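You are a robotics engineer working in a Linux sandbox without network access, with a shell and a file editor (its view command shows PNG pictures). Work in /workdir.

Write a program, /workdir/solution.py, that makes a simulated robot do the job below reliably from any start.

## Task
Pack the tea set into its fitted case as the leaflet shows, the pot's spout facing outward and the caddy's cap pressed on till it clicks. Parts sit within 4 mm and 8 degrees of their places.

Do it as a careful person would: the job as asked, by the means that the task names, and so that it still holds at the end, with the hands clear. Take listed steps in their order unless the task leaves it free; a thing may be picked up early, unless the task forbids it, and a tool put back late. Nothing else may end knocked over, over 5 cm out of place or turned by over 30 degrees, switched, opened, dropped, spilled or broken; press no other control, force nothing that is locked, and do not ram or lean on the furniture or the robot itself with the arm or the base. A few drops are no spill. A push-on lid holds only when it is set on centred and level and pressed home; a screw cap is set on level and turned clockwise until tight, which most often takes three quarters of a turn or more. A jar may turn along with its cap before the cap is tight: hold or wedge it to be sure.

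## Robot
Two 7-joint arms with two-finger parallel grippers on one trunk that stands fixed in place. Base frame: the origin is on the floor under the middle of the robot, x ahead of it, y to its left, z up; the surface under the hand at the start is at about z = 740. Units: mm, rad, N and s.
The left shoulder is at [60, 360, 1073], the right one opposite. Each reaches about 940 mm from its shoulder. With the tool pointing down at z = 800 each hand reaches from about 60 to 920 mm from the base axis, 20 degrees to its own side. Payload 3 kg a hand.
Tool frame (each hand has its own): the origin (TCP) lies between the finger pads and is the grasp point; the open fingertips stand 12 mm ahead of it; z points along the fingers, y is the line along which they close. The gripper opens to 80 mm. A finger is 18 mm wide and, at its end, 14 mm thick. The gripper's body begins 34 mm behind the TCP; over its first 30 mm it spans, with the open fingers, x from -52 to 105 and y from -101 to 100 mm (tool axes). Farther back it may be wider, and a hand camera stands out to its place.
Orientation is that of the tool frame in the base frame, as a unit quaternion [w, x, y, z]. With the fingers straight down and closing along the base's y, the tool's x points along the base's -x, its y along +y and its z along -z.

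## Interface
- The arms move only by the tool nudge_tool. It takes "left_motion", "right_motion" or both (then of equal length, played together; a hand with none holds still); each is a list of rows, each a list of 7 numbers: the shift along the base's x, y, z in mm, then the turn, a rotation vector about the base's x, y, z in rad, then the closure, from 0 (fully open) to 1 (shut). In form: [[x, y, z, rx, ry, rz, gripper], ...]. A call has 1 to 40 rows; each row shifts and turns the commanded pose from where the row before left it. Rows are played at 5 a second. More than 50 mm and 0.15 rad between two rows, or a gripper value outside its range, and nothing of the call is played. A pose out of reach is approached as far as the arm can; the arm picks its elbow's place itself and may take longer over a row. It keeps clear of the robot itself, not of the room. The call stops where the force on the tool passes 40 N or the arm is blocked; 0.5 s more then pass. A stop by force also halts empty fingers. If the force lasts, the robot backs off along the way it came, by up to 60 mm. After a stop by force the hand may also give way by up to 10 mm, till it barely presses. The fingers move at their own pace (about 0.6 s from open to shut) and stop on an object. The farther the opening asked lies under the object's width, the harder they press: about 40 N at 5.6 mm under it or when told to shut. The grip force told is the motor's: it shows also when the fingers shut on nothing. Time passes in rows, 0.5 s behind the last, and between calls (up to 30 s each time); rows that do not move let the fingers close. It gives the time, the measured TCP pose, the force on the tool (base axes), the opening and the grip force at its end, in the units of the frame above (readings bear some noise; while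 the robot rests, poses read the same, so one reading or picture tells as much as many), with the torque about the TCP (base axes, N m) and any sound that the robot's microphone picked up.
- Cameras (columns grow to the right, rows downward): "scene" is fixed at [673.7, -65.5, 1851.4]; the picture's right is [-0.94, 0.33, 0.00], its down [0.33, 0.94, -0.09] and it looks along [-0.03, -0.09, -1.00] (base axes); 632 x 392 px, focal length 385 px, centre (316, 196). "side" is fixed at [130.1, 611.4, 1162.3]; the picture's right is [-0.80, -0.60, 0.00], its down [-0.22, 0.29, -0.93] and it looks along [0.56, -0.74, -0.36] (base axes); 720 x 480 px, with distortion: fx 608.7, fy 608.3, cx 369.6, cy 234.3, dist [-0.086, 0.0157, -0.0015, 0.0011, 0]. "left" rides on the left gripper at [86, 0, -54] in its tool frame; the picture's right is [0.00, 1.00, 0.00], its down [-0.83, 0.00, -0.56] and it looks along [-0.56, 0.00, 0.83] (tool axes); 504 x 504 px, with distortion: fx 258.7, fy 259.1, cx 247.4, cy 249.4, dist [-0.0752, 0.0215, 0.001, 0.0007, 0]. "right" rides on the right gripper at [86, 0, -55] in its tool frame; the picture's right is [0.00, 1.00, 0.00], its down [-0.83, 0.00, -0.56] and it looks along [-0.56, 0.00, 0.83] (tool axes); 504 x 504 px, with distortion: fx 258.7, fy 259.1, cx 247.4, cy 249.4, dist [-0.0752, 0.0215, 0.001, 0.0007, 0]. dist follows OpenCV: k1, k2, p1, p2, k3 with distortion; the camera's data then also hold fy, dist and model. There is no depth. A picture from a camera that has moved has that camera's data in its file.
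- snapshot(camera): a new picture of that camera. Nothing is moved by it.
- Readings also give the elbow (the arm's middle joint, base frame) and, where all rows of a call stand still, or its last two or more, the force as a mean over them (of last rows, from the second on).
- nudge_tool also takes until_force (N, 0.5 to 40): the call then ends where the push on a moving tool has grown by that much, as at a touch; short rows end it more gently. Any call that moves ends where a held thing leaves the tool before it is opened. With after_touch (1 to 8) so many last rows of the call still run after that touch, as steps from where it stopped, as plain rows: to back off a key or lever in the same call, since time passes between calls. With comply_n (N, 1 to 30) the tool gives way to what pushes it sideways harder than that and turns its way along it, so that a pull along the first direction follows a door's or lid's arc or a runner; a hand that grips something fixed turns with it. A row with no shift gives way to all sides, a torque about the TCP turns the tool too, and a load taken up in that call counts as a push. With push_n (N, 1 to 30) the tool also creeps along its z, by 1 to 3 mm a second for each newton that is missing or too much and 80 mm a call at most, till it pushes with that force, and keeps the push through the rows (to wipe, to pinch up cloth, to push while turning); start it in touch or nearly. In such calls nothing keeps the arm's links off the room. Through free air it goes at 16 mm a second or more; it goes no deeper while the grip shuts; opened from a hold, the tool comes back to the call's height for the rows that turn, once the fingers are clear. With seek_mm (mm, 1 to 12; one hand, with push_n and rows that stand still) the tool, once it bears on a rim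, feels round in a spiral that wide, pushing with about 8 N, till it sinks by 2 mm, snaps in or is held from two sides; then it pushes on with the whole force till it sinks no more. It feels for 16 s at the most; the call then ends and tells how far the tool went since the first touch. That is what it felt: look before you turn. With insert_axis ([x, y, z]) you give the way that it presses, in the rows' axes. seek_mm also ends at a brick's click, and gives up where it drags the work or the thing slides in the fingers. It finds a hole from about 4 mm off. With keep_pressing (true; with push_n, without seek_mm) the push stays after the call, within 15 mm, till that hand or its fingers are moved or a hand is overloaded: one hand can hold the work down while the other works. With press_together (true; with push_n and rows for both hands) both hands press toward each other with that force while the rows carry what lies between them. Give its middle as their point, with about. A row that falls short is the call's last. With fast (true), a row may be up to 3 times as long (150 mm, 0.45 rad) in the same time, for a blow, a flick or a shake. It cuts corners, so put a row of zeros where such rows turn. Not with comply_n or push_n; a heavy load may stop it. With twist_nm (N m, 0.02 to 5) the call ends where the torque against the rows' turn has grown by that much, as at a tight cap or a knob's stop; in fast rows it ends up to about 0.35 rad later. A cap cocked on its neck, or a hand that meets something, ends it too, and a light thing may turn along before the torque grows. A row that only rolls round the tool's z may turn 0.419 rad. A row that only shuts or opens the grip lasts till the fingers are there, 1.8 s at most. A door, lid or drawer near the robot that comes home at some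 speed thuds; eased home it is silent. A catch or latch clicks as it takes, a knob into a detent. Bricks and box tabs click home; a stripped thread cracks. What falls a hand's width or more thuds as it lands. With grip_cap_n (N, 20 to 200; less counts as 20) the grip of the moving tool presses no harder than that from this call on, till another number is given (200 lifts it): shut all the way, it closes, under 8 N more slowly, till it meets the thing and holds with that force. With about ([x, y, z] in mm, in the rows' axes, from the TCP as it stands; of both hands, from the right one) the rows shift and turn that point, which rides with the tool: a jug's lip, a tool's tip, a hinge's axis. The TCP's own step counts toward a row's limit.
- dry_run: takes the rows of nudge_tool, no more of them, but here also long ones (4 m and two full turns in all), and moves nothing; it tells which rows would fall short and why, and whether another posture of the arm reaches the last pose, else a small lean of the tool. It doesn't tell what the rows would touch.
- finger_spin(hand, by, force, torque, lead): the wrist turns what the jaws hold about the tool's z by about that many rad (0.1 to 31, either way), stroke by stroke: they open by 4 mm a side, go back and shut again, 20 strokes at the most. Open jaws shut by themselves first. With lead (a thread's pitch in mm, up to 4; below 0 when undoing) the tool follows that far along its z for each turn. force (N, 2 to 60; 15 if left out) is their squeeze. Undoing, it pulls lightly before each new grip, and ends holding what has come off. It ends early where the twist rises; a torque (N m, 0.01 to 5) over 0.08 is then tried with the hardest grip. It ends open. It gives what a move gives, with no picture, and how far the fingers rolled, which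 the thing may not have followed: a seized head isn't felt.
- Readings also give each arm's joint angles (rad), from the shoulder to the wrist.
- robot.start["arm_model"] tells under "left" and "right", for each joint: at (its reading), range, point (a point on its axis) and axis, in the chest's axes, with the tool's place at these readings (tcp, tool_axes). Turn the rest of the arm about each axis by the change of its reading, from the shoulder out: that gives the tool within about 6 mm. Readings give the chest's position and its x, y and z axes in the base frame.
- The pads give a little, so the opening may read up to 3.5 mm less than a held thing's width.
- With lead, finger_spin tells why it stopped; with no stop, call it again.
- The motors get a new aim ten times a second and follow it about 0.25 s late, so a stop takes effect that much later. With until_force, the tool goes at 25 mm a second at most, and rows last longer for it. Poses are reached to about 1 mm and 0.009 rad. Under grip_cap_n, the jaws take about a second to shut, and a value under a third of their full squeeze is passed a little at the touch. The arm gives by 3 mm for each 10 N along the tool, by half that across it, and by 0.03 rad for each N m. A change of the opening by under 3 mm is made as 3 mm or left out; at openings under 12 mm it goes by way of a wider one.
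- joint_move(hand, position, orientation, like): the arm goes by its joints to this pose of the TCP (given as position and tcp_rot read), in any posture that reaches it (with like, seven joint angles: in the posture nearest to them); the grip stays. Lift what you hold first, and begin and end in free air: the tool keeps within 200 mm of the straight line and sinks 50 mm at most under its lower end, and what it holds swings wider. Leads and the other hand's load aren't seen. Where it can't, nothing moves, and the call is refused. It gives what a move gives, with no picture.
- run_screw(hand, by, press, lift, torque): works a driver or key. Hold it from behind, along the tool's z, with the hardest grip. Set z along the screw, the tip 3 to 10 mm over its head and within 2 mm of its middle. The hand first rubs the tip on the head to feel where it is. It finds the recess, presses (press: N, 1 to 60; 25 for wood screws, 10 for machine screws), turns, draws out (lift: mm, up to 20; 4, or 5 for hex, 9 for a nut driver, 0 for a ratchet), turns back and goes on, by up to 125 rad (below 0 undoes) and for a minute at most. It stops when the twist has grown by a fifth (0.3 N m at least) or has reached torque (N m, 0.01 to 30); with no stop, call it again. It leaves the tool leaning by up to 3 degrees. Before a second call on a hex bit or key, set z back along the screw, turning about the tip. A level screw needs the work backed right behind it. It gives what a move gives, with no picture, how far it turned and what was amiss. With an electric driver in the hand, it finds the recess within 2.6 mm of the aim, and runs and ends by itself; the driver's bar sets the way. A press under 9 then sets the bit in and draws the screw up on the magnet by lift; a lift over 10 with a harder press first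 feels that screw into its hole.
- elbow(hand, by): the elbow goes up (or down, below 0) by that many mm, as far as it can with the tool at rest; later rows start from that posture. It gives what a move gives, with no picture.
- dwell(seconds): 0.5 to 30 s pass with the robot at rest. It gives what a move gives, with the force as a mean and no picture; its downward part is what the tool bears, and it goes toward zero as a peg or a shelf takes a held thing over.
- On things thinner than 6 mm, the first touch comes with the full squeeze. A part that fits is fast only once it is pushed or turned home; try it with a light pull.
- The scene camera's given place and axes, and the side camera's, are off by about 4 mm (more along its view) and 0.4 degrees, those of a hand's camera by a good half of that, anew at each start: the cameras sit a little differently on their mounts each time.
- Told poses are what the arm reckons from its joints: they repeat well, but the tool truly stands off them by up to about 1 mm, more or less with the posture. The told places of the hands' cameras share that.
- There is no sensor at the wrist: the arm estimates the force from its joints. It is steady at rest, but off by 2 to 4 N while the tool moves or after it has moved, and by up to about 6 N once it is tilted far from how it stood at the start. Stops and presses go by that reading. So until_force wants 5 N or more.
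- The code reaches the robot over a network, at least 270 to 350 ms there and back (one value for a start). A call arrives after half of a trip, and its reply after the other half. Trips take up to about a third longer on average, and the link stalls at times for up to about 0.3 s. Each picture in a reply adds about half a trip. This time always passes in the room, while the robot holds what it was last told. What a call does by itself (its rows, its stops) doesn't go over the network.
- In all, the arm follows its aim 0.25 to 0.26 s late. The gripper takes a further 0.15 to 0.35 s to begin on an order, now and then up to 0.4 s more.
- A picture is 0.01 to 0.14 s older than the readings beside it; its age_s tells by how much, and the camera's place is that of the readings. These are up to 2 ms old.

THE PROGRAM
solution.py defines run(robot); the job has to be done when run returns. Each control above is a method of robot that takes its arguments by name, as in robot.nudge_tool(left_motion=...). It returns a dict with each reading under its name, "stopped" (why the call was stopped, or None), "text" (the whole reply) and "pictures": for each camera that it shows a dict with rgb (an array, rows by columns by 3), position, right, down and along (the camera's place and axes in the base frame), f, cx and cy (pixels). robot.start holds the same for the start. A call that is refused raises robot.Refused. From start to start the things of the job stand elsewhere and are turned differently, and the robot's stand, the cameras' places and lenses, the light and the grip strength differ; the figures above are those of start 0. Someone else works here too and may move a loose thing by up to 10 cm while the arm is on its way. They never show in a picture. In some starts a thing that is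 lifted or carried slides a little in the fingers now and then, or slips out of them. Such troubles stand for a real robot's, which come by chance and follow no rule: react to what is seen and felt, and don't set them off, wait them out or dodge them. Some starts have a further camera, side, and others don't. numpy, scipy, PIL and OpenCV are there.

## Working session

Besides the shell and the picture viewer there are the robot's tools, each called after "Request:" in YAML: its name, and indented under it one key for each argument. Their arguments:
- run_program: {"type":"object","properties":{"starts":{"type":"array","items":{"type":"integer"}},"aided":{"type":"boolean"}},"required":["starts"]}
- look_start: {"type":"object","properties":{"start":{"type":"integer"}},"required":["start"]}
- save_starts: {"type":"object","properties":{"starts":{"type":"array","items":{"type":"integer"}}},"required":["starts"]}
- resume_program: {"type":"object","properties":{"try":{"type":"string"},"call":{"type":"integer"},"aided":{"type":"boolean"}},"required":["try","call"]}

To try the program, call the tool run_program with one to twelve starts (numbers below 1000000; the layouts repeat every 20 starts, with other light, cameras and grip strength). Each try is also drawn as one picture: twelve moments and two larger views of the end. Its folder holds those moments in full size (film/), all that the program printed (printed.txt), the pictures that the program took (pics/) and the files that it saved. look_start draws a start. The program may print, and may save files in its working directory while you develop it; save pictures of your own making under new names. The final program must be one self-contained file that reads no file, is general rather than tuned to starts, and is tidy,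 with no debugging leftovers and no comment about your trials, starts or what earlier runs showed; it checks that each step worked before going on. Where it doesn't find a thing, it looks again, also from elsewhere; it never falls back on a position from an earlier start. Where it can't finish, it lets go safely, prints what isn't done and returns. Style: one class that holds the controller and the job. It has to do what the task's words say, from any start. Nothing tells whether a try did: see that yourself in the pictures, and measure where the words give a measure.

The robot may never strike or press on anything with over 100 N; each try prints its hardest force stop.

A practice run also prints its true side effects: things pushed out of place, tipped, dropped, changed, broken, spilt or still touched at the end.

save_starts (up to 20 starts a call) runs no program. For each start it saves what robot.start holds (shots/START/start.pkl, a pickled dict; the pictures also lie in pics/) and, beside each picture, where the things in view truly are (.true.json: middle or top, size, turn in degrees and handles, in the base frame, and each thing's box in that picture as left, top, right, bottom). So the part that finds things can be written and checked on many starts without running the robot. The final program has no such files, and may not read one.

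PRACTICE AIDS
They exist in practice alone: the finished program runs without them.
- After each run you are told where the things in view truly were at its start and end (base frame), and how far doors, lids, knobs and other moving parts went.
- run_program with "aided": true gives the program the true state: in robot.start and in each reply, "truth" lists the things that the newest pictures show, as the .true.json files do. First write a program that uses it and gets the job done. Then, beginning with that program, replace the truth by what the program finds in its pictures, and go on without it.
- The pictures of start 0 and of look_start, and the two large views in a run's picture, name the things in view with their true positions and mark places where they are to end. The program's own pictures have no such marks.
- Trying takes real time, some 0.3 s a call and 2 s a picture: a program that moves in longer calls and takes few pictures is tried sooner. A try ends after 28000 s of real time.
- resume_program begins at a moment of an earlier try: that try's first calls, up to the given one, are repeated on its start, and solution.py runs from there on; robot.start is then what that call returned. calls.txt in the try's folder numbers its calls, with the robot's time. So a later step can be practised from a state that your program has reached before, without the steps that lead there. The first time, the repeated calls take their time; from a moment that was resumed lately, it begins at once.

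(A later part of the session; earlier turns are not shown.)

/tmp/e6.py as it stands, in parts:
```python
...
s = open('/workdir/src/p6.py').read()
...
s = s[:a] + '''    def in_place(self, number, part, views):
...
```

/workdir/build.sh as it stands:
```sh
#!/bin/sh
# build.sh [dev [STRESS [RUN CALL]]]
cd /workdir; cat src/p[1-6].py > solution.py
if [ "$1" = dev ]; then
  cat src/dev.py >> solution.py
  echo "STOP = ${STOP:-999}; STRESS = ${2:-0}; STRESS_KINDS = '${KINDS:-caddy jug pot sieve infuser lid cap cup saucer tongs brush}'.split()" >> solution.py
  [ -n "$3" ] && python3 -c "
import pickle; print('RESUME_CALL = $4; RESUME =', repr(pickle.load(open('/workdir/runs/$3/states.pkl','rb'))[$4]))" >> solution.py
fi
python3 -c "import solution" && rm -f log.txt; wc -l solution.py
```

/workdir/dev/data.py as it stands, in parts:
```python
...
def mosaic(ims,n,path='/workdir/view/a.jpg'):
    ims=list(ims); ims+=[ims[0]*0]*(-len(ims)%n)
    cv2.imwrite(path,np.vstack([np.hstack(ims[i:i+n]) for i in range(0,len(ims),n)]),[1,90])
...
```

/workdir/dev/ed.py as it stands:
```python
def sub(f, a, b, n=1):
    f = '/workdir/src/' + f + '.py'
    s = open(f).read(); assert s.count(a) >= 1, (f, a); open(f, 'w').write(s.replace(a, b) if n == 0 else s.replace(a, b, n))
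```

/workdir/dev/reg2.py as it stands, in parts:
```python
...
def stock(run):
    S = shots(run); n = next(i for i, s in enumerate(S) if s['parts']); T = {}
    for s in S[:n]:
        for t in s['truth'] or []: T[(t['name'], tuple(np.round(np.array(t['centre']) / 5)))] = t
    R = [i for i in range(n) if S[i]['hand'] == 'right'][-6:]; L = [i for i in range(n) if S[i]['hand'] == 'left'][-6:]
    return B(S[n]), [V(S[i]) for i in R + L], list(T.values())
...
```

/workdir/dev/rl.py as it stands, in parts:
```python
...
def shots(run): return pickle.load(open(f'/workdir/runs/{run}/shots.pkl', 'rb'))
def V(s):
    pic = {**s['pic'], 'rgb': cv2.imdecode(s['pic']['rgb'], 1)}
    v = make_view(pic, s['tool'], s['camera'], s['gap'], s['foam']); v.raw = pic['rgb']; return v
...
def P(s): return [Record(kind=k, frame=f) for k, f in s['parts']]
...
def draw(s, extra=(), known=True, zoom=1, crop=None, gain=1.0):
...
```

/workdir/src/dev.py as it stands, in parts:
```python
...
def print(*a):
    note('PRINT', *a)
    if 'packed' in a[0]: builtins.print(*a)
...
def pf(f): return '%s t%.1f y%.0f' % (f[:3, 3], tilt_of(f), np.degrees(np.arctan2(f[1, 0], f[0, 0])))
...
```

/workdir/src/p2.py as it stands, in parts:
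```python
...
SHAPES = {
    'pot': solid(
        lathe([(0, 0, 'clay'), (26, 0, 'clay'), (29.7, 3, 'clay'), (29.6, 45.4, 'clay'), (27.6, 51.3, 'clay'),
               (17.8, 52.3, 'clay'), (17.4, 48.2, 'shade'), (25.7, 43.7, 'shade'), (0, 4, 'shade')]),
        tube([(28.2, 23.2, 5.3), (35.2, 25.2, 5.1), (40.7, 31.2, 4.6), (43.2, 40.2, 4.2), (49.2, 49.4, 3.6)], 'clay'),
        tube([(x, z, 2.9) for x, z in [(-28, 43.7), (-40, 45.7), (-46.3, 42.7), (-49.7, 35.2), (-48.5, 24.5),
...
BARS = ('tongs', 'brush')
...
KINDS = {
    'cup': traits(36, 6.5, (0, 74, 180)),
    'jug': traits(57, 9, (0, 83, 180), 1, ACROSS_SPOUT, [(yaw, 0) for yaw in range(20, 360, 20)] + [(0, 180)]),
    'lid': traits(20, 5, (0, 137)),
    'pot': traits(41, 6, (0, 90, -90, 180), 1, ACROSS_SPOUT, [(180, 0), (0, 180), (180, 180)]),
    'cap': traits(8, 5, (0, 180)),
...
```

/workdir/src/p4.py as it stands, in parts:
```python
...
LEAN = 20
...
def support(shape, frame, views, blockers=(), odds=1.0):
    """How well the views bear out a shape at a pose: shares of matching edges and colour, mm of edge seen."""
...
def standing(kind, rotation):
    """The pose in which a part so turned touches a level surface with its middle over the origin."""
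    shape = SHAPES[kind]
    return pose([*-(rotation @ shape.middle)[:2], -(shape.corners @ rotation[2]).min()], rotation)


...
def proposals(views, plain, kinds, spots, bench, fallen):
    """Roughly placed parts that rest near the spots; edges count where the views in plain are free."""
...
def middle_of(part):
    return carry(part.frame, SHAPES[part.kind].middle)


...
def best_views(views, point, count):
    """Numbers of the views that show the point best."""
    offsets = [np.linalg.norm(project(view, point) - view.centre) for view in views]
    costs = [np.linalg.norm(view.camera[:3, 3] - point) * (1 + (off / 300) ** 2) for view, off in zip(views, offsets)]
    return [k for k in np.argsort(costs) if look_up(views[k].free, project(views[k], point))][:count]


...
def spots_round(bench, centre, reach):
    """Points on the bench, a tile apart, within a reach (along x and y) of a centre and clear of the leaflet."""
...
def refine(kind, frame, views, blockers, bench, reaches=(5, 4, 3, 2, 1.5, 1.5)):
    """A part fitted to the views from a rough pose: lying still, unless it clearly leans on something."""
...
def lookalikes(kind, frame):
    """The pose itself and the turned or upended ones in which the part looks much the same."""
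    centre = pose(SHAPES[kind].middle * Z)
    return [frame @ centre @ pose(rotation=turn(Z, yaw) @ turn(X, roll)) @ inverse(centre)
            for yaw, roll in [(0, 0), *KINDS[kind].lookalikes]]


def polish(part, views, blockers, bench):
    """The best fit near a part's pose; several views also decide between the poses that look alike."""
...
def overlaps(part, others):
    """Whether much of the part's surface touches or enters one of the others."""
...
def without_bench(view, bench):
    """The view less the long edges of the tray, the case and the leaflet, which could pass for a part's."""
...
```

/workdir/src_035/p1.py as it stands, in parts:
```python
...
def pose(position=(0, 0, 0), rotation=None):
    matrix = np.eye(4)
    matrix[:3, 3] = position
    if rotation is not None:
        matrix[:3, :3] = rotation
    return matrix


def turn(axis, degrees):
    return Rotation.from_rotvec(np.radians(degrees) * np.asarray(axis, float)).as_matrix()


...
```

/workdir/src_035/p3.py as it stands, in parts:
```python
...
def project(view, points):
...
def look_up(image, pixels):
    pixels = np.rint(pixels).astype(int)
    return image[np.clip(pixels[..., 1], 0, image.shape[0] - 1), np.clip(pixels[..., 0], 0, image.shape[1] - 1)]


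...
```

```bash
cd /workdir/dev && cat > f138.py <<'EOF'
import sys
from reg2 import *
run = sys.argv[1]; kind = sys.argv[2]
bench, views, T = stock(run); S = shots(run)
t = [t for t in T if t['name'].endswith(kind)][0]; print(t); T = np.array(t['centre'])
n = next(i for i, s in enumerate(S) if s['parts'])
ids = [i for i, s in enumerate(S) if s['bench'] and i < n and look_up(V(s).free, project(V(s), T))][-6:]
mosaic([draw(S[i], known=False, zoom=3, crop=(T, 55)) for i in ids], 3, 'a', ids)
known = [p for p in P(S[n]) if p.kind != kind]
spots = spots_round(bench, bench.tray[:2, 3] - (35, 0), (306, 612))
masked = [without_bench(v, bench) for v in views]
R = sorted(proposals(views, masked, {kind}, spots, bench, False), key=lambda p: -p.score)
R = [p for p in R if not overlaps(p, known)]
for k, p in enumerate(R[:120]):
    d = np.linalg.norm(middle_of(p) - T)
    if k < 4 or d < 20:
        q = refine(kind, p.frame, [masked[k] for k in best_views(views, middle_of(p), 4)], [], bench)
        print(k, 'd%.0f' % d, pf(p.frame), '%.2f' % p.score, '->', pf(q.frame), 'e%(edges).2f c%(colour).2f s%(score).2f' % vars(q.support))
EOF
python3 f138.py 041_start138 infuser
```

```text
{'name': 'steel infuser', 'centre': [762.0, 405.0, 759.0], 'size': [41.0, 41.0, 38.0], 'yaw': -178.0, 'tilt': 82, 'foot_top_z': [732.0, 785.0]}
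0 d4 [760.3 420.5 756.7] t82.0 y0 0.47 -> [763.9 418.2 756.9] t82.0 y-10 e0.36 c0.61 s0.30
1 d12 [746.8 409.3 746.2] t20.0 y43 0.45 -> [747.8 411.8 744.4] t21.7 y41 e0.33 c0.64 s0.26
2 d9 [749.8 409.3 746.2] t20.0 y43 0.44 -> [748.4 411.3 745.1] t21.8 y49 e0.32 c0.63 s0.25
3 d156 [741.4 562.1 756.7] t82.0 y85 0.42 -> [742.3 557.7 756.8] t82.0 y91 e0.25 c0.65 s0.21
4 d10 [763.3 414.5 756.7] t82.0 y0 0.42 -> [761.2 415.  759.8] t89.4 y0 e0.46 c0.60 s0.34
5 d3 [763.3 407.5 779. ] t180.0 y0 0.42 -> [762.1 406.2 779.8] t180.0 y-14 e0.31 c0.72 s0.30
6 d11 [751.3 401.5 740.7] t0.0 y0 0.40 -> [752.1 402.7 740.2] t0.0 y-7 e0.22 c0.63 s0.19
8 d9 [754.3 401.5 740.7] t0.0 y0 0.39 -> [754.3 402.6 740.2] t0.0 y-6 e0.23 c0.62 s0.20
9 d8 [765.6 394.7 746.2] t20.0 y-126 0.38 -> [765.9 399.8 745.7] t17.5 y-118 e0.27 c0.58 s0.19
10 d15 [754.8 390.  746.2] t20.0 y-147 0.37 -> [751.8 396.9 740.8] t0.0 y-150 e0.20 c0.60 s0.16
13 d15 [748.3 398.5 740.7] t0.0 y0 0.36 -> [750.  401.1 740.2] t0.0 y6 e0.23 c0.61 s0.19
16 d10 [754.3 398.5 740.7] t0.0 y0 0.36 -> [754.5 401.  740.5] t0.0 y3 e0.22 c0.61 s0.19
18 d14 [751.3 414.5 756.7] t82.0 y0 0.35 -> [755.4 414.9 758. ] t89.2 y0 e0.40 c0.54 s0.27
22 d11 [744.4 419.2 756.7] t82.0 y21 0.34 -> [745.8 419.8 760.4] t93.5 y23 e0.28 c0.58 s0.20
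31 d7 [760.3 398.5 779. ] t180.0 y0 0.33 -> [760.4 400.8 778.7] t180.0 y-2 e0.18 c0.70 s0.17
43 d11 [751.3 404.5 779. ] t180.0 y0 0.30 -> [754.3 405.5 779.1] t180.0 y11 e0.25 c0.64 s0.22
84 d14 [751.3 395.5 779. ] t180.0 y0 0.27 -> [750.9 392.9 778.7] t173.6 y3 e0.23 c0.58 s0.17
```

View /workdir/view/a.jpg

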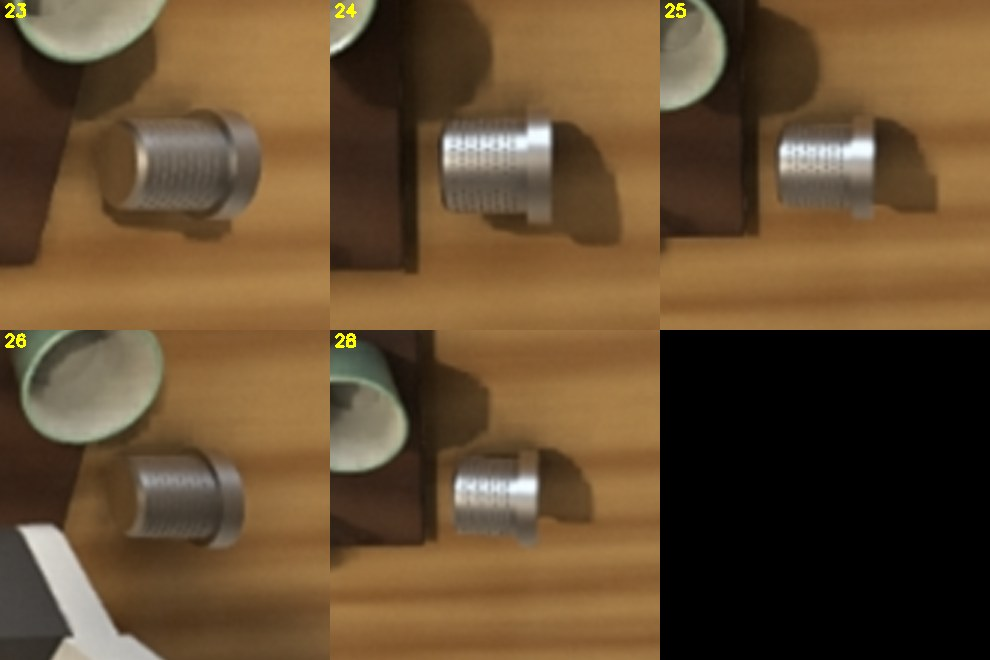

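```bash
cd /workdir/dev && cat >> f138.py <<'EOF'
looks = [masked[k] for k in best_views(views, T, 4)]
print('best views', best_views(views, T, 4))
f = pose(T) @ pose(rotation=turn(Z, t['yaw']) @ turn(X, 82)) @ pose(-SHAPES[kind].middle)
q = refine(kind, f, looks, [], bench); print('true', pf(f), '->', pf(q.frame), q.support)
for v in looks: print(support(SHAPES[kind], q.frame, [v]))
for p in R[:5]:
    q = refine(kind, p.frame, looks, [], bench)
    for g in lookalikes(kind, q.frame):
        r = refine(kind, g, looks, [], bench, (4, 3, 2, 1.5)); print('   ', pf(g), '->', pf(r.frame), '%.2f' % r.support.score)
    q = polish(q, looks, [], bench); print(pf(q.frame), q.support)
q = refine(kind, f, looks, [], bench)
mosaic([draw(S[i], [(kind, q.frame)], known=False, zoom=4, crop=(T, 42)) for i in ids], 3, 'a', ids)
EOF
python3 f138.py 041_start138 infuser | tail -22; grep -n "'infuser': solid" -A4 ../src/p2.py
```

```text
84 d14 [751.3 395.5 779. ] t180.0 y0 0.27 -> [750.9 392.9 778.7] t173.6 y3 e0.23 c0.58 s0.17
best views [np.int64(7), np.int64(8), np.int64(11), np.int64(6)]
true [762.7 386.  756.3] t82.0 y-178 -> [762.5 386.4 756.5] t82.0 y-177 namespace(edges=np.float64(0.5858454977260714), colour=np.float32(0.6681231), seen=np.float64(1034.121759186677), score=np.float64(0.5303140747951933))
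namespace(edges=np.float64(0.544663660433435), colour=np.float32(0.70537704), seen=np.float64(251.027639701355), score=np.float64(0.4940029136779148))
namespace(edges=np.float64(0.5468748063282838), colour=np.float32(0.74335325), seen=np.float64(282.093315471703), score=np.float64(0.5192635418947508))
namespace(edges=np.float64(0.6147125773898309), colour=np.float32(0.714534), seen=np.float64(278.3303430365594), score=np.float64(0.5667794985024142))
namespace(edges=np.float64(0.6455595917125904), colour=np.float32(0.5553207), seen=np.float64(222.67046397705974), score=np.float64(0.4769697825221674))
    [763.9 418.2 756.9] t82.0 y-10 -> [763.8 418.2 756.9] t82.0 y-10 0.30
    [757.5 380.8 762.3] t98.0 y-10 -> [756.9 380.4 765.6] t101.5 y-9 0.29
[760.8 414.4 759.9] t86.8 y-0 namespace(edges=np.float64(0.4706630013161903), colour=np.float32(0.59895897), seen=np.float64(1056.476225658669), score=np.float64(0.3503399289252067))
    [747.8 411.8 744.4] t21.7 y41 -> [748.  411.7 744. ] t21.3 y44 0.25
    [757.  401.1 780. ] t158.3 y41 -> [754.2 405.7 779. ] t180.0 y52 0.21
[747.8 411.8 744.4] t21.7 y41 namespace(edges=np.float64(0.33345167531523034), colour=np.float32(0.6366102), seen=np.float64(1102.765678241764), score=np.float64(0.2611719787893894))
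    [748.4 411.3 745.1] t21.8 y49 -> [748.2 411.5 744.5] t21.7 y51 0.26
    [757.9 400.7 780.6] t158.2 y49 -> [754.3 405.6 779.1] t180.0 y59 0.22
[748.8 412.  743.3] t21.4 y61 namespace(edges=np.float64(0.3157185367046847), colour=np.float32(0.69267523), seen=np.float64(1109.7053209890223), score=np.float64(0.2653794054325672))
    [742.3 557.7 756.8] t82.0 y91 -> [742.3 557.5 756.8] t82.0 y92 0.21
    [780.2 558.5 762.1] t98.0 y91 -> [780.8 557.5 756.7] t82.0 y87 0.15
[742.3 557.5 756.8] t82.0 y92 namespace(edges=np.float64(0.2430887095526338), colour=np.float32(0.6706064), seen=np.float64(337.7455861791112), score=np.float64(0.2144102465467289))
    [761.2 415.  759.8] t89.4 y0 -> [761.2 414.9 759.8] t89.7 y-0 0.35
    [761.5 376.7 760.3] t90.6 y0 -> [761.1 376.8 760.1] t92.1 y-1 0.27
[761.3 414.8 759.7] t89.4 y-0 namespace(edges=np.float64(0.49118473530413964), colour=np.float32(0.5965654), seen=np.float64(984.4969159344826), score=np.float64(0.3640429836931806))
46:    'infuser': solid(lathe([(0, 0, 'steel'), (16.2, 0, 'steel'), (16.9, 29.8, 'steel'), (20.4, 29.8, 'steel'),
47-                            (20.7, 38.3, 'steel'), (16.8, 38.3, 'steel'), (13.4, 1.6, 'steel'), (0, 1.6, 'steel')])),
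48-    'lid': solid(lathe([(0, 0, 'clay'), (14.8, 0, 'clay'), (14.5, 6.7, 'clay'), (20.8, 6.7, 'clay'),
49-                        (21.2, 9.1, 'clay'), (5.9, 12.9, 'clay'), (6.6, 22.6, 'clay'), (3.8, 23.7, 'clay'),
50-                        (0, 24.2, 'clay')])),
```

View /workdir/view/a.jpg

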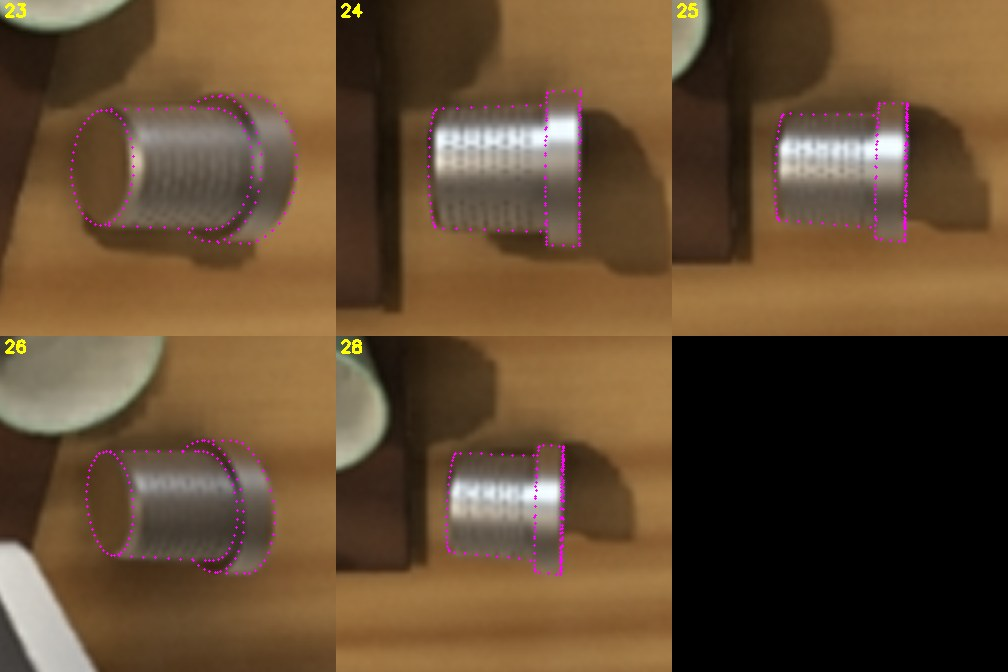

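```bash
cd /workdir/dev && python3 - <<'EOF'
from ed import sub
sub('p4', """        groups.append(np.array([standing(kind, turn(Z, yaw) @ turn(X, tilt)) for yaw in yaws]))
""", """        frames = np.array([standing(kind, turn(Z, yaw) @ turn(X, tilt)) for yaw in yaws])
        groups += np.array_split(frames, 4 if LEAN < abs(tilt) < 180 else 1)
""")
EOF
export OMP_NUM_THREADS=1 OPENBLAS_NUM_THREADS=1; (python3 reg2.py '039*' '040_start7[56]' '041_start13[4-9]' > o1 2>&1 & python3 reg2.py '040_start6*' '040_start7[023]' '041_start12*' '041_start13[0-3]' > o2 2>&1; wait); cat o1 o2 | sed 's/.saucer [^|]*| [^t]*t0 dy0./S/g; s/tray.*//'
```

```text
039_start60 17 20s inf0.58 cup0.64 cup0.65 [S, S, S] 
039_start61 17 26s ton0.41 bru0.56 inf0.57 ['tongs [ 366.8 -333.3  740.6] t0.0 y70 s0.41 | [367.0, -333.0, 747.0] t0 dy177'] 
039_start62 17 19s ton0.50 inf0.63 cup0.74 ['tongs [ 378.8 -393.7  740.2] t0.0 y101 s0.50 | [371.0, -355.0, 747.0] t0 dy180'] 
039_start63 17 19s ton0.58 inf0.62 cup0.72 ['tongs [ 518.7 -528.6  740.5] t8.1 y-15 s0.58 | [520.0, -527.0, 747.0] t0 dy-0'] 
039_start64 17 16s ton0.68 inf0.70 sau0.75 [] 
039_start71 17 22s inf0.51 pot0.64 cup0.65 [S, S, S] 
040_start75 17 20s ton0.47 lid0.62 bru0.65 ['tongs [ 546.8 -467.6  740.3] t0.0 y-2 s0.47 | [546.0, -468.0, 756.0] t8 dy1'] 
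040_start76 17 16s inf0.63 pot0.68 cup0.71 [] 
041_start134 17 18s inf0.71 pot0.72 sau0.73 [] 
041_start135 17 28s ton0.46 lid0.56 sau0.56 ['tongs [ 547.2 -467.8  741. ] t0.0 y-2 s0.46 | [546.0, -468.0, 756.0] t8 dy1'] 
041_start136 17 16s inf0.64 pot0.65 cup0.69 [] 
041_start137 17 19s inf0.55 cup0.65 sau0.65 [S, S] 
041_start138 17 20s inf0.53 cup0.68 cup0.71 [] 
041_start139 17 15s cup0.64 sie0.64 bru0.65 [S] 
040_start65 17 18s inf0.63 sie0.68 cad0.73 [] 
040_start66 17 18s inf0.55 pot0.70 cup0.72 [] 
040_start67 17 19s inf0.51 cup0.67 cup0.68 [S, S] 
040_start68 17 22s ton0.54 inf0.59 bru0.70 [] 
040_start69 17 19s inf0.52 cup0.67 cup0.67 [S, S] 
040_start70 17 22s bru0.52 inf0.55 cup0.65 [] 
040_start72 17 15s inf0.65 cup0.71 cup0.72 [] 
040_start73 17 16s inf0.66 ton0.70 cup0.72 [] 
041_start128 17 27s inf0.50 ton0.51 pot0.62 [S, S, 'tongs [ 563.  -459.4  741. ] t0.0 y91 s0.51 | [561.0, -451.0, 753.0] t6 dy-3'] 
041_start129 17 15s inf0.63 pot0.68 cup0.72 [] 
041_start130 17 17s inf0.57 cup0.70 ton0.71 [] 
041_start131 17 20s inf0.53 cup0.64 pot0.66 [S, S] 
041_start132 17 16s pot0.63 inf0.67 cup0.67 [S, S] 
041_start133 17 20s inf0.57 ton0.68 cup0.68 [S] 
```

```bash
cd /workdir/dev && cat > ft.py <<'EOF'
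from reg2 import *
imgs = []
for run in ['039_start61', '039_start62', '040_start75', '041_start128']:
    bench, views, T = stock(run); kind = 'tongs'
    t = [t for t in T if t['name'].endswith(kind)][0]; T = np.array(t['centre'])
    masked = [without_bench(v, bench) for v in views]; ks = best_views(views, T, 4); looks = [masked[k] for k in ks]
    for pitch in {0, t['tilt'], -t['tilt']}:
      for flip in (0, 180):
        f = pose(T) @ pose(rotation=turn(Z, t['yaw'] + flip) @ turn(Y, pitch)) @ pose(-SHAPES[kind].middle)
        q = refine(kind, f, looks, [], bench); print(run, pitch, flip, pf(q.frame), 'e%(edges).2f c%(colour).2f s%(score).2f' % vars(q.support))
    for k in ks[:3]:
        c = np.rint(project(views[k], T)).astype(int); im = cv2.copyMakeBorder(views[k].raw[..., ::-1], 80, 80, 80, 80, 0)[c[1]:c[1] + 160, c[0]:c[0] + 160]
        imgs.append(cv2.resize(im, None, fx=2, fy=2, interpolation=cv2.INTER_CUBIC))
mosaic(imgs, 3)
EOF
python3 ft.py
```

```text
039_start61 0 0 [ 366.9 -332.4  740.7] t0.0 y-107 e0.72 c0.54 s0.54
039_start61 0 180 [ 367.6 -332.   741.3] t0.0 y72 e0.48 c0.51 s0.35
039_start62 0 0 [ 371.3 -354.6  739.9] t0.0 y-79 e0.80 c0.87 s0.79
039_start62 0 180 [ 371.6 -355.2  739.9] t0.0 y101 e0.52 c0.55 s0.40
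040_start75 0 0 [ 546.8 -467.7  740.4] t0.0 y-2 e0.63 c0.52 s0.47
040_start75 0 180 [ 546.6 -467.6  748.7] t2.9 y177 e0.56 c0.48 s0.35
040_start75 8 0 [ 546.8 -467.7  740.4] t0.0 y-2 e0.63 c0.52 s0.47
040_start75 8 180 [ 547.7 -466.9  747.8] t9.1 y177 e0.52 c0.51 s0.34
040_start75 -8 0 [ 546.8 -467.7  748.1] t8.6 y-3 e0.74 c0.54 s0.51
040_start75 -8 180 [ 546.3 -467.5  741.4] t0.0 y177 e0.47 c0.48 s0.33
041_start128 0 0 [ 561.  -450.6  745.8] t5.4 y93 e0.73 c0.72 s0.64
041_start128 0 180 [ 561.7 -451.2  742.6] t0.0 y-86 e0.50 c0.59 s0.41
041_start128 -6 0 [ 561.  -450.3  745.5] t6.0 y93 e0.73 c0.73 s0.64
041_start128 -6 180 [ 561.7 -451.2  742.6] t0.0 y-86 e0.50 c0.59 s0.41
041_start128 6 0 [ 561.  -450.7  746.2] t4.6 y94 e0.71 c0.72 s0.62
041_start128 6 180 [ 561.7 -451.2  742.6] t0.0 y-86 e0.50 c0.59 s0.41
```

View /workdir/view/a.jpg

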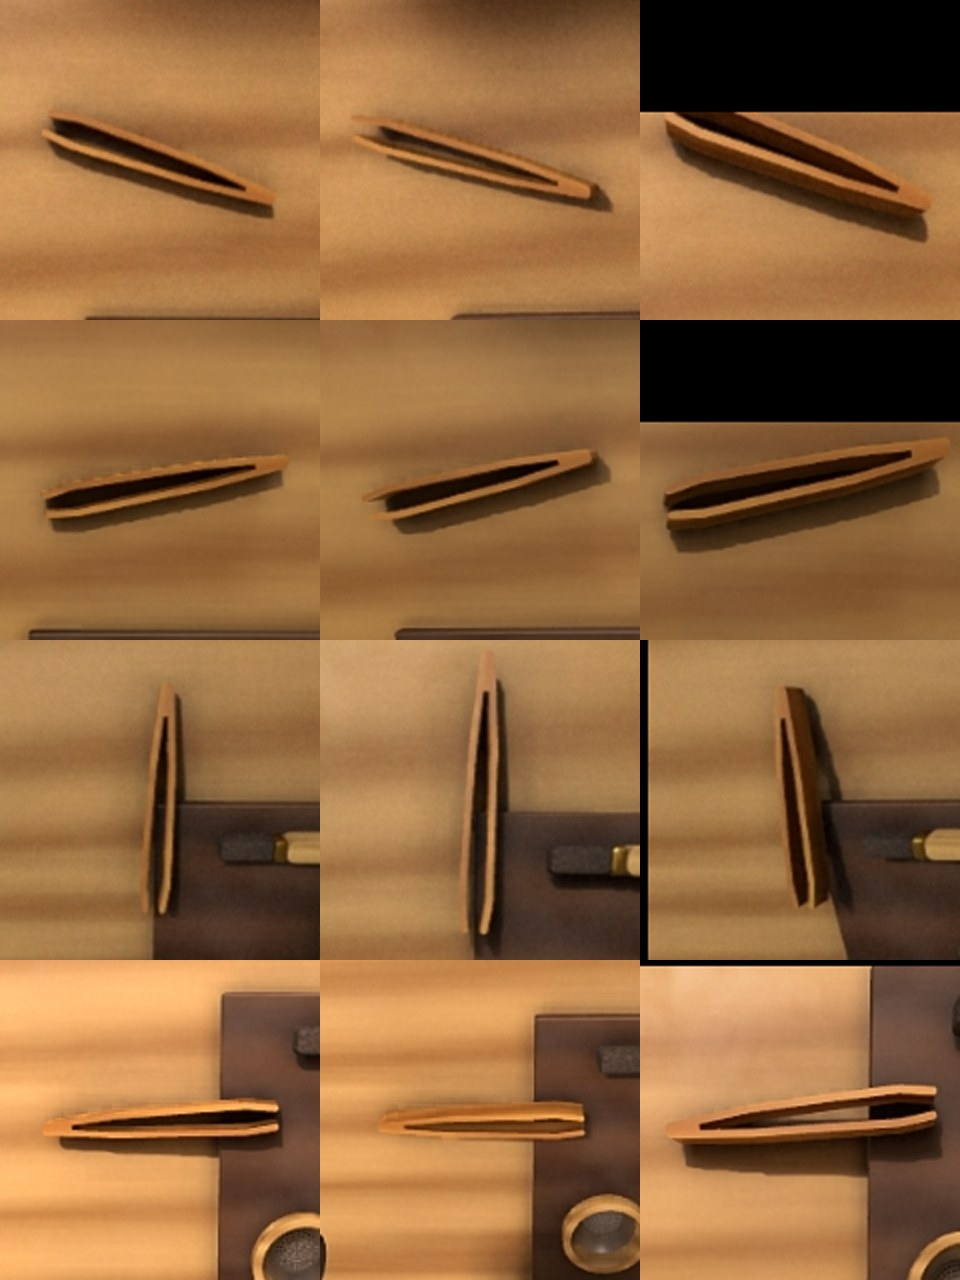

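```bash
cd /workdir/dev && python3 - <<'EOF'
from ed import sub
sub('p4', "4 if LEAN < abs(tilt) < 180 else 1)", "4 if len(frames) > 8 and tilt != LEAN else 1)")
EOF
export OMP_NUM_THREADS=1 OPENBLAS_NUM_THREADS=1; (python3 reg2.py '039*' '040_start7[56]' '041_start13[4-9]' > o1 2>&1 & python3 reg2.py '040_start6*' '040_start7[023]' '041_start12*' '041_start13[0-3]' > o2 2>&1; wait); cat o1 o2 | sed 's/.saucer [^|]*| [^t]*t0 dy0./S/g; s/tray.*//'
```

```text
039_start60 17 28s inf0.58 cup0.64 cup0.65 [S, S, S] 
039_start61 17 34s ton0.41 bru0.56 inf0.57 ['tongs [ 366.8 -333.3  740.6] t0.0 y70 s0.41 | [367.0, -333.0, 747.0] t0 dy177'] 
039_start62 17 26s ton0.50 inf0.63 cup0.74 ['tongs [ 378.8 -393.7  740.2] t0.0 y101 s0.50 | [371.0, -355.0, 747.0] t0 dy180'] 
039_start63 17 25s ton0.58 inf0.62 cup0.72 ['tongs [ 518.7 -528.6  740.5] t8.1 y-15 s0.58 | [520.0, -527.0, 747.0] t0 dy-0'] 
039_start64 17 20s ton0.68 inf0.70 sau0.75 [] 
039_start71 17 23s inf0.51 pot0.65 cup0.65 [S, S, S] 
040_start75 17 24s ton0.47 lid0.62 bru0.65 ['tongs [ 546.9 -467.6  740.4] t0.0 y-2 s0.47 | [546.0, -468.0, 756.0] t8 dy1'] 
040_start76 17 18s inf0.63 pot0.68 cup0.71 [] 
041_start134 17 23s inf0.71 pot0.72 sau0.73 [] 
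041_start135 17 38s ton0.46 lid0.56 sau0.56 ['tongs [ 547.2 -467.8  741. ] t0.0 y-2 s0.46 | [546.0, -468.0, 756.0] t8 dy1'] 
041_start136 17 19s inf0.64 pot0.65 cup0.69 [] 
041_start137 17 22s inf0.55 cup0.65 sau0.65 [S, S] 
041_start138 17 21s inf0.53 cup0.68 cup0.71 [] 
041_start139 17 17s cup0.64 sie0.64 bru0.65 [S] 
040_start65 17 24s inf0.63 sie0.68 cad0.73 [] 
040_start66 17 25s inf0.55 pot0.70 cup0.72 [] 
040_start67 17 25s inf0.51 cup0.67 cup0.68 [S, S] 
040_start68 17 29s ton0.54 inf0.59 bru0.70 [] 
040_start69 17 25s inf0.52 cup0.67 cup0.67 [S, S] 
040_start70 17 27s bru0.52 inf0.55 cup0.65 [] 
040_start72 17 19s inf0.65 cup0.71 cup0.72 [] 
040_start73 17 20s inf0.66 ton0.70 cup0.72 [] 
041_start128 17 35s inf0.50 ton0.51 pot0.62 [S, S, 'tongs [ 563.  -459.4  741. ] t0.0 y91 s0.51 | [561.0, -451.0, 753.0] t6 dy-3'] 
041_start129 17 19s inf0.63 pot0.68 cup0.72 [] 
041_start130 17 22s inf0.57 cup0.70 ton0.71 [] 
041_start131 17 23s inf0.53 cup0.64 pot0.66 [S, S] 
041_start132 17 18s pot0.63 inf0.67 cup0.67 [S, S] 
041_start133 17 22s inf0.57 ton0.68 cup0.68 [S] 
```

```bash
cd /workdir && diff -r src src_035 | grep -c '^[<>]'; grep -n "array_split" src/p4.py; cd dev && cat > ft2.py <<'EOF'
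from reg2 import *
for run in ['039_start61', '039_start62']:
    bench, views, T = stock(run); kind = 'tongs'
    t = [t for t in T if t['name'].endswith(kind)][0]; T = np.array(t['centre']); print(run, t['centre'], t['yaw'])
    masked = [without_bench(v, bench) for v in views]; looks = [masked[k] for k in best_views(views, T, 4)]
    spots = spots_round(bench, bench.tray[:2, 3] - (35, 0), (306, 612))
    R = sorted(proposals(views, masked, {kind}, spots, bench, False), key=lambda p: -p.score)
    n = 0
    for k, p in enumerate(R):
        d = np.linalg.norm(middle_of(p) - T)
        if d < 45 and n < 9:
            n += 1; q = refine(kind, p.frame, looks, [], bench)
            print(k, 'd%.0f' % d, pf(p.frame), '%.2f' % p.score, '->', pf(q.frame), 's%(score).2f' % vars(q.support))
EOF
OMP_NUM_THREADS=1 python3 ft2.py
```

```text
67
121:        groups += np.array_split(frames, 4 if len(frames) > 8 and tilt != LEAN else 1)
039_start61 [367.0, -333.0, 747.0] -107.0
0 d1 [ 367.3 -332.5  740.7] t0.0 y69 0.66 -> [ 366.8 -333.4  740.6] t0.0 y69 s0.41
1 d3 [ 367.3 -335.5  740.7] t0.0 y-103 0.62 -> [ 368.2 -332.4  740.5] t0.0 y-104 s0.38
2 d10 [ 370.3 -323.5  740.7] t0.0 y69 0.61 -> [ 368.6 -327.5  740.6] t0.0 y69 s0.37
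3 d10 [ 370.3 -323.5  740.7] t0.0 y-103 0.61 -> [ 368.8 -330.7  740.4] t0.0 y-104 s0.37
4 d21 [ 361.3 -353.5  740.7] t0.0 y-103 0.58 -> [ 361.1 -351.8  740.8] t0.0 y-105 s0.35
5 d16 [ 361.3 -347.5  740.7] t0.0 y69 0.54 -> [ 361.9 -347.7  741. ] t0.0 y70 s0.38
8 d33 [ 361.3 -365.5  740.7] t0.0 y79 0.48 -> [ 360.7 -369.1  740.2] t0.0 y78 s0.27
13 d34 [ 358.3 -365.5  740.7] t0.0 y-103 0.43 -> [ 358.9 -360.1  740.9] t0.0 y-104 s0.33
15 d33 [ 364.3 -365.5  740.7] t0.0 y79 0.43 -> [ 364.1 -364.2  740.7] t0.0 y79 s0.26
039_start62 [371.0, -355.0, 747.0] -79.0
0 d12 [ 382.  -359.3  740.2] t0.0 y99 0.68 -> [ 381.2 -353.4  740. ] t0.0 y100 s0.48
1 d11 [ 382.  -353.3  740.2] t0.0 y-74 0.65 -> [ 380.9 -351.2  739.9] t0.0 y-76 s0.48
2 d16 [ 379.  -341.3  740.2] t0.0 y-74 0.62 -> [ 379.2 -342.2  739.9] t0.0 y-76 s0.49
3 d27 [ 364.  -329.3  740.2] t0.0 y-74 0.59 -> [ 366.3 -333.   739.3] t0.0 y-76 s0.49
4 d29 [ 376.  -383.3  740.2] t0.0 y99 0.58 -> [ 378.8 -393.7  740.2] t0.0 y101 s0.50
5 d16 [ 379.  -341.3  740.2] t0.0 y109 0.57 -> [ 378.4 -341.8  740.2] t0.0 y106 s0.38
6 d26 [ 376.  -380.3  740.2] t0.0 y-84 0.56 -> [ 377.3 -382.7  740. ] t0.0 y-81 s0.39
7 d2 [ 370.  -353.3  740.2] t0.0 y89 0.53 -> [ 371.2 -351.2  740.6] t0.0 y91 s0.28
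8 d30 [ 364.  -326.3  740.2] t0.0 y109 0.52 -> [ 362.1 -316.8  739.9] t0.0 y107 s0.42
```

```bash
cd /workdir/dev && python3 - <<'EOF'
from ed import sub
sub('p4', """    symmetry, groups = KINDS[kind].symmetry, []
""", """    symmetry, groups = KINDS[kind].symmetry, []
    yaw_step = (240 if kind in BARS else 600) / SHAPES[kind].radius
""")
sub('p4', "else 1), 600 / SHAPES[kind].radius)", "else 1), yaw_step)")
sub('p4', "4 if len(frames) > 8 and tilt != LEAN else 1)", "4 if LEAN < abs(tilt) < 180 or kind in BARS else 1)")
EOF
export OMP_NUM_THREADS=1 OPENBLAS_NUM_THREADS=1; (python3 reg2.py '039*' '040_start7[56]' '041_start13[4-9]' > o1 2>&1 & python3 reg2.py '040_start6*' '040_start7[023]' '041_start12*' '041_start13[0-3]' > o2 2>&1; wait); cat o1 o2 | sed 's/.saucer [^|]*| [^t]*t0 dy0./S/g; s/tray.*//'
```

```text
039_start60 17 31s inf0.58 cup0.64 cup0.65 [S, S, S] 
039_start61 17 36s ton0.55 bru0.56 inf0.57 [] 
039_start62 17 21s inf0.63 cup0.74 cup0.74 [] 
039_start63 17 26s ton0.59 inf0.62 cup0.72 ['tongs [ 519.1 -528.5  740.1] t7.2 y-15 s0.59 | [520.0, -527.0, 747.0] t0 dy-0'] 
039_start64 17 22s ton0.67 inf0.70 sau0.75 [] 
039_start71 17 25s inf0.51 pot0.64 cup0.65 [S, S, S] 
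040_start75 17 27s ton0.47 lid0.62 bru0.65 ['tongs [ 546.9 -467.6  740.4] t0.0 y-2 s0.47 | [546.0, -468.0, 756.0] t8 dy1'] 
040_start76 17 20s inf0.63 pot0.68 cup0.71 [] 
041_start134 17 20s inf0.71 pot0.72 sau0.73 [] 
041_start135 17 35s ton0.46 lid0.56 sau0.56 ['tongs [ 547.3 -467.8  741. ] t0.0 y-2 s0.46 | [546.0, -468.0, 756.0] t8 dy1'] 
041_start136 17 22s inf0.64 pot0.65 cup0.69 [] 
041_start137 17 25s inf0.55 cup0.65 sau0.65 [S, S] 
041_start138 17 25s inf0.53 cup0.68 cup0.71 [] 
041_start139 17 21s cup0.64 sie0.64 bru0.65 [S] 
040_start65 17 29s inf0.63 sie0.68 cad0.73 [] 
040_start66 17 28s inf0.55 pot0.70 cup0.72 [] 
040_start67 17 26s inf0.51 cup0.67 cup0.68 [S, S] 
040_start68 17 25s inf0.59 ton0.63 bru0.70 [] 
040_start69 17 26s inf0.52 cup0.67 cup0.67 [S, S] 
040_start70 17 28s bru0.52 inf0.55 cup0.65 [] 
040_start72 17 22s inf0.65 cup0.71 cup0.72 [] 
040_start73 17 22s inf0.66 ton0.70 cup0.72 [] 
041_start128 17 29s inf0.50 pot0.62 ton0.64 [S, S] 
041_start129 17 20s inf0.63 pot0.68 cup0.72 [] 
041_start130 17 24s inf0.57 cup0.70 ton0.70 [] 
041_start131 17 29s inf0.53 cup0.64 pot0.66 [S, S] 
041_start132 17 21s pot0.63 inf0.67 cup0.67 [S, S] 
041_start133 17 24s inf0.57 ton0.68 cup0.68 [S] 
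```

```bash
cd /workdir && ./build.sh dev 0 && rm -rf src_042 && cp -r src src_042
```

```text
2010 solution.py
```

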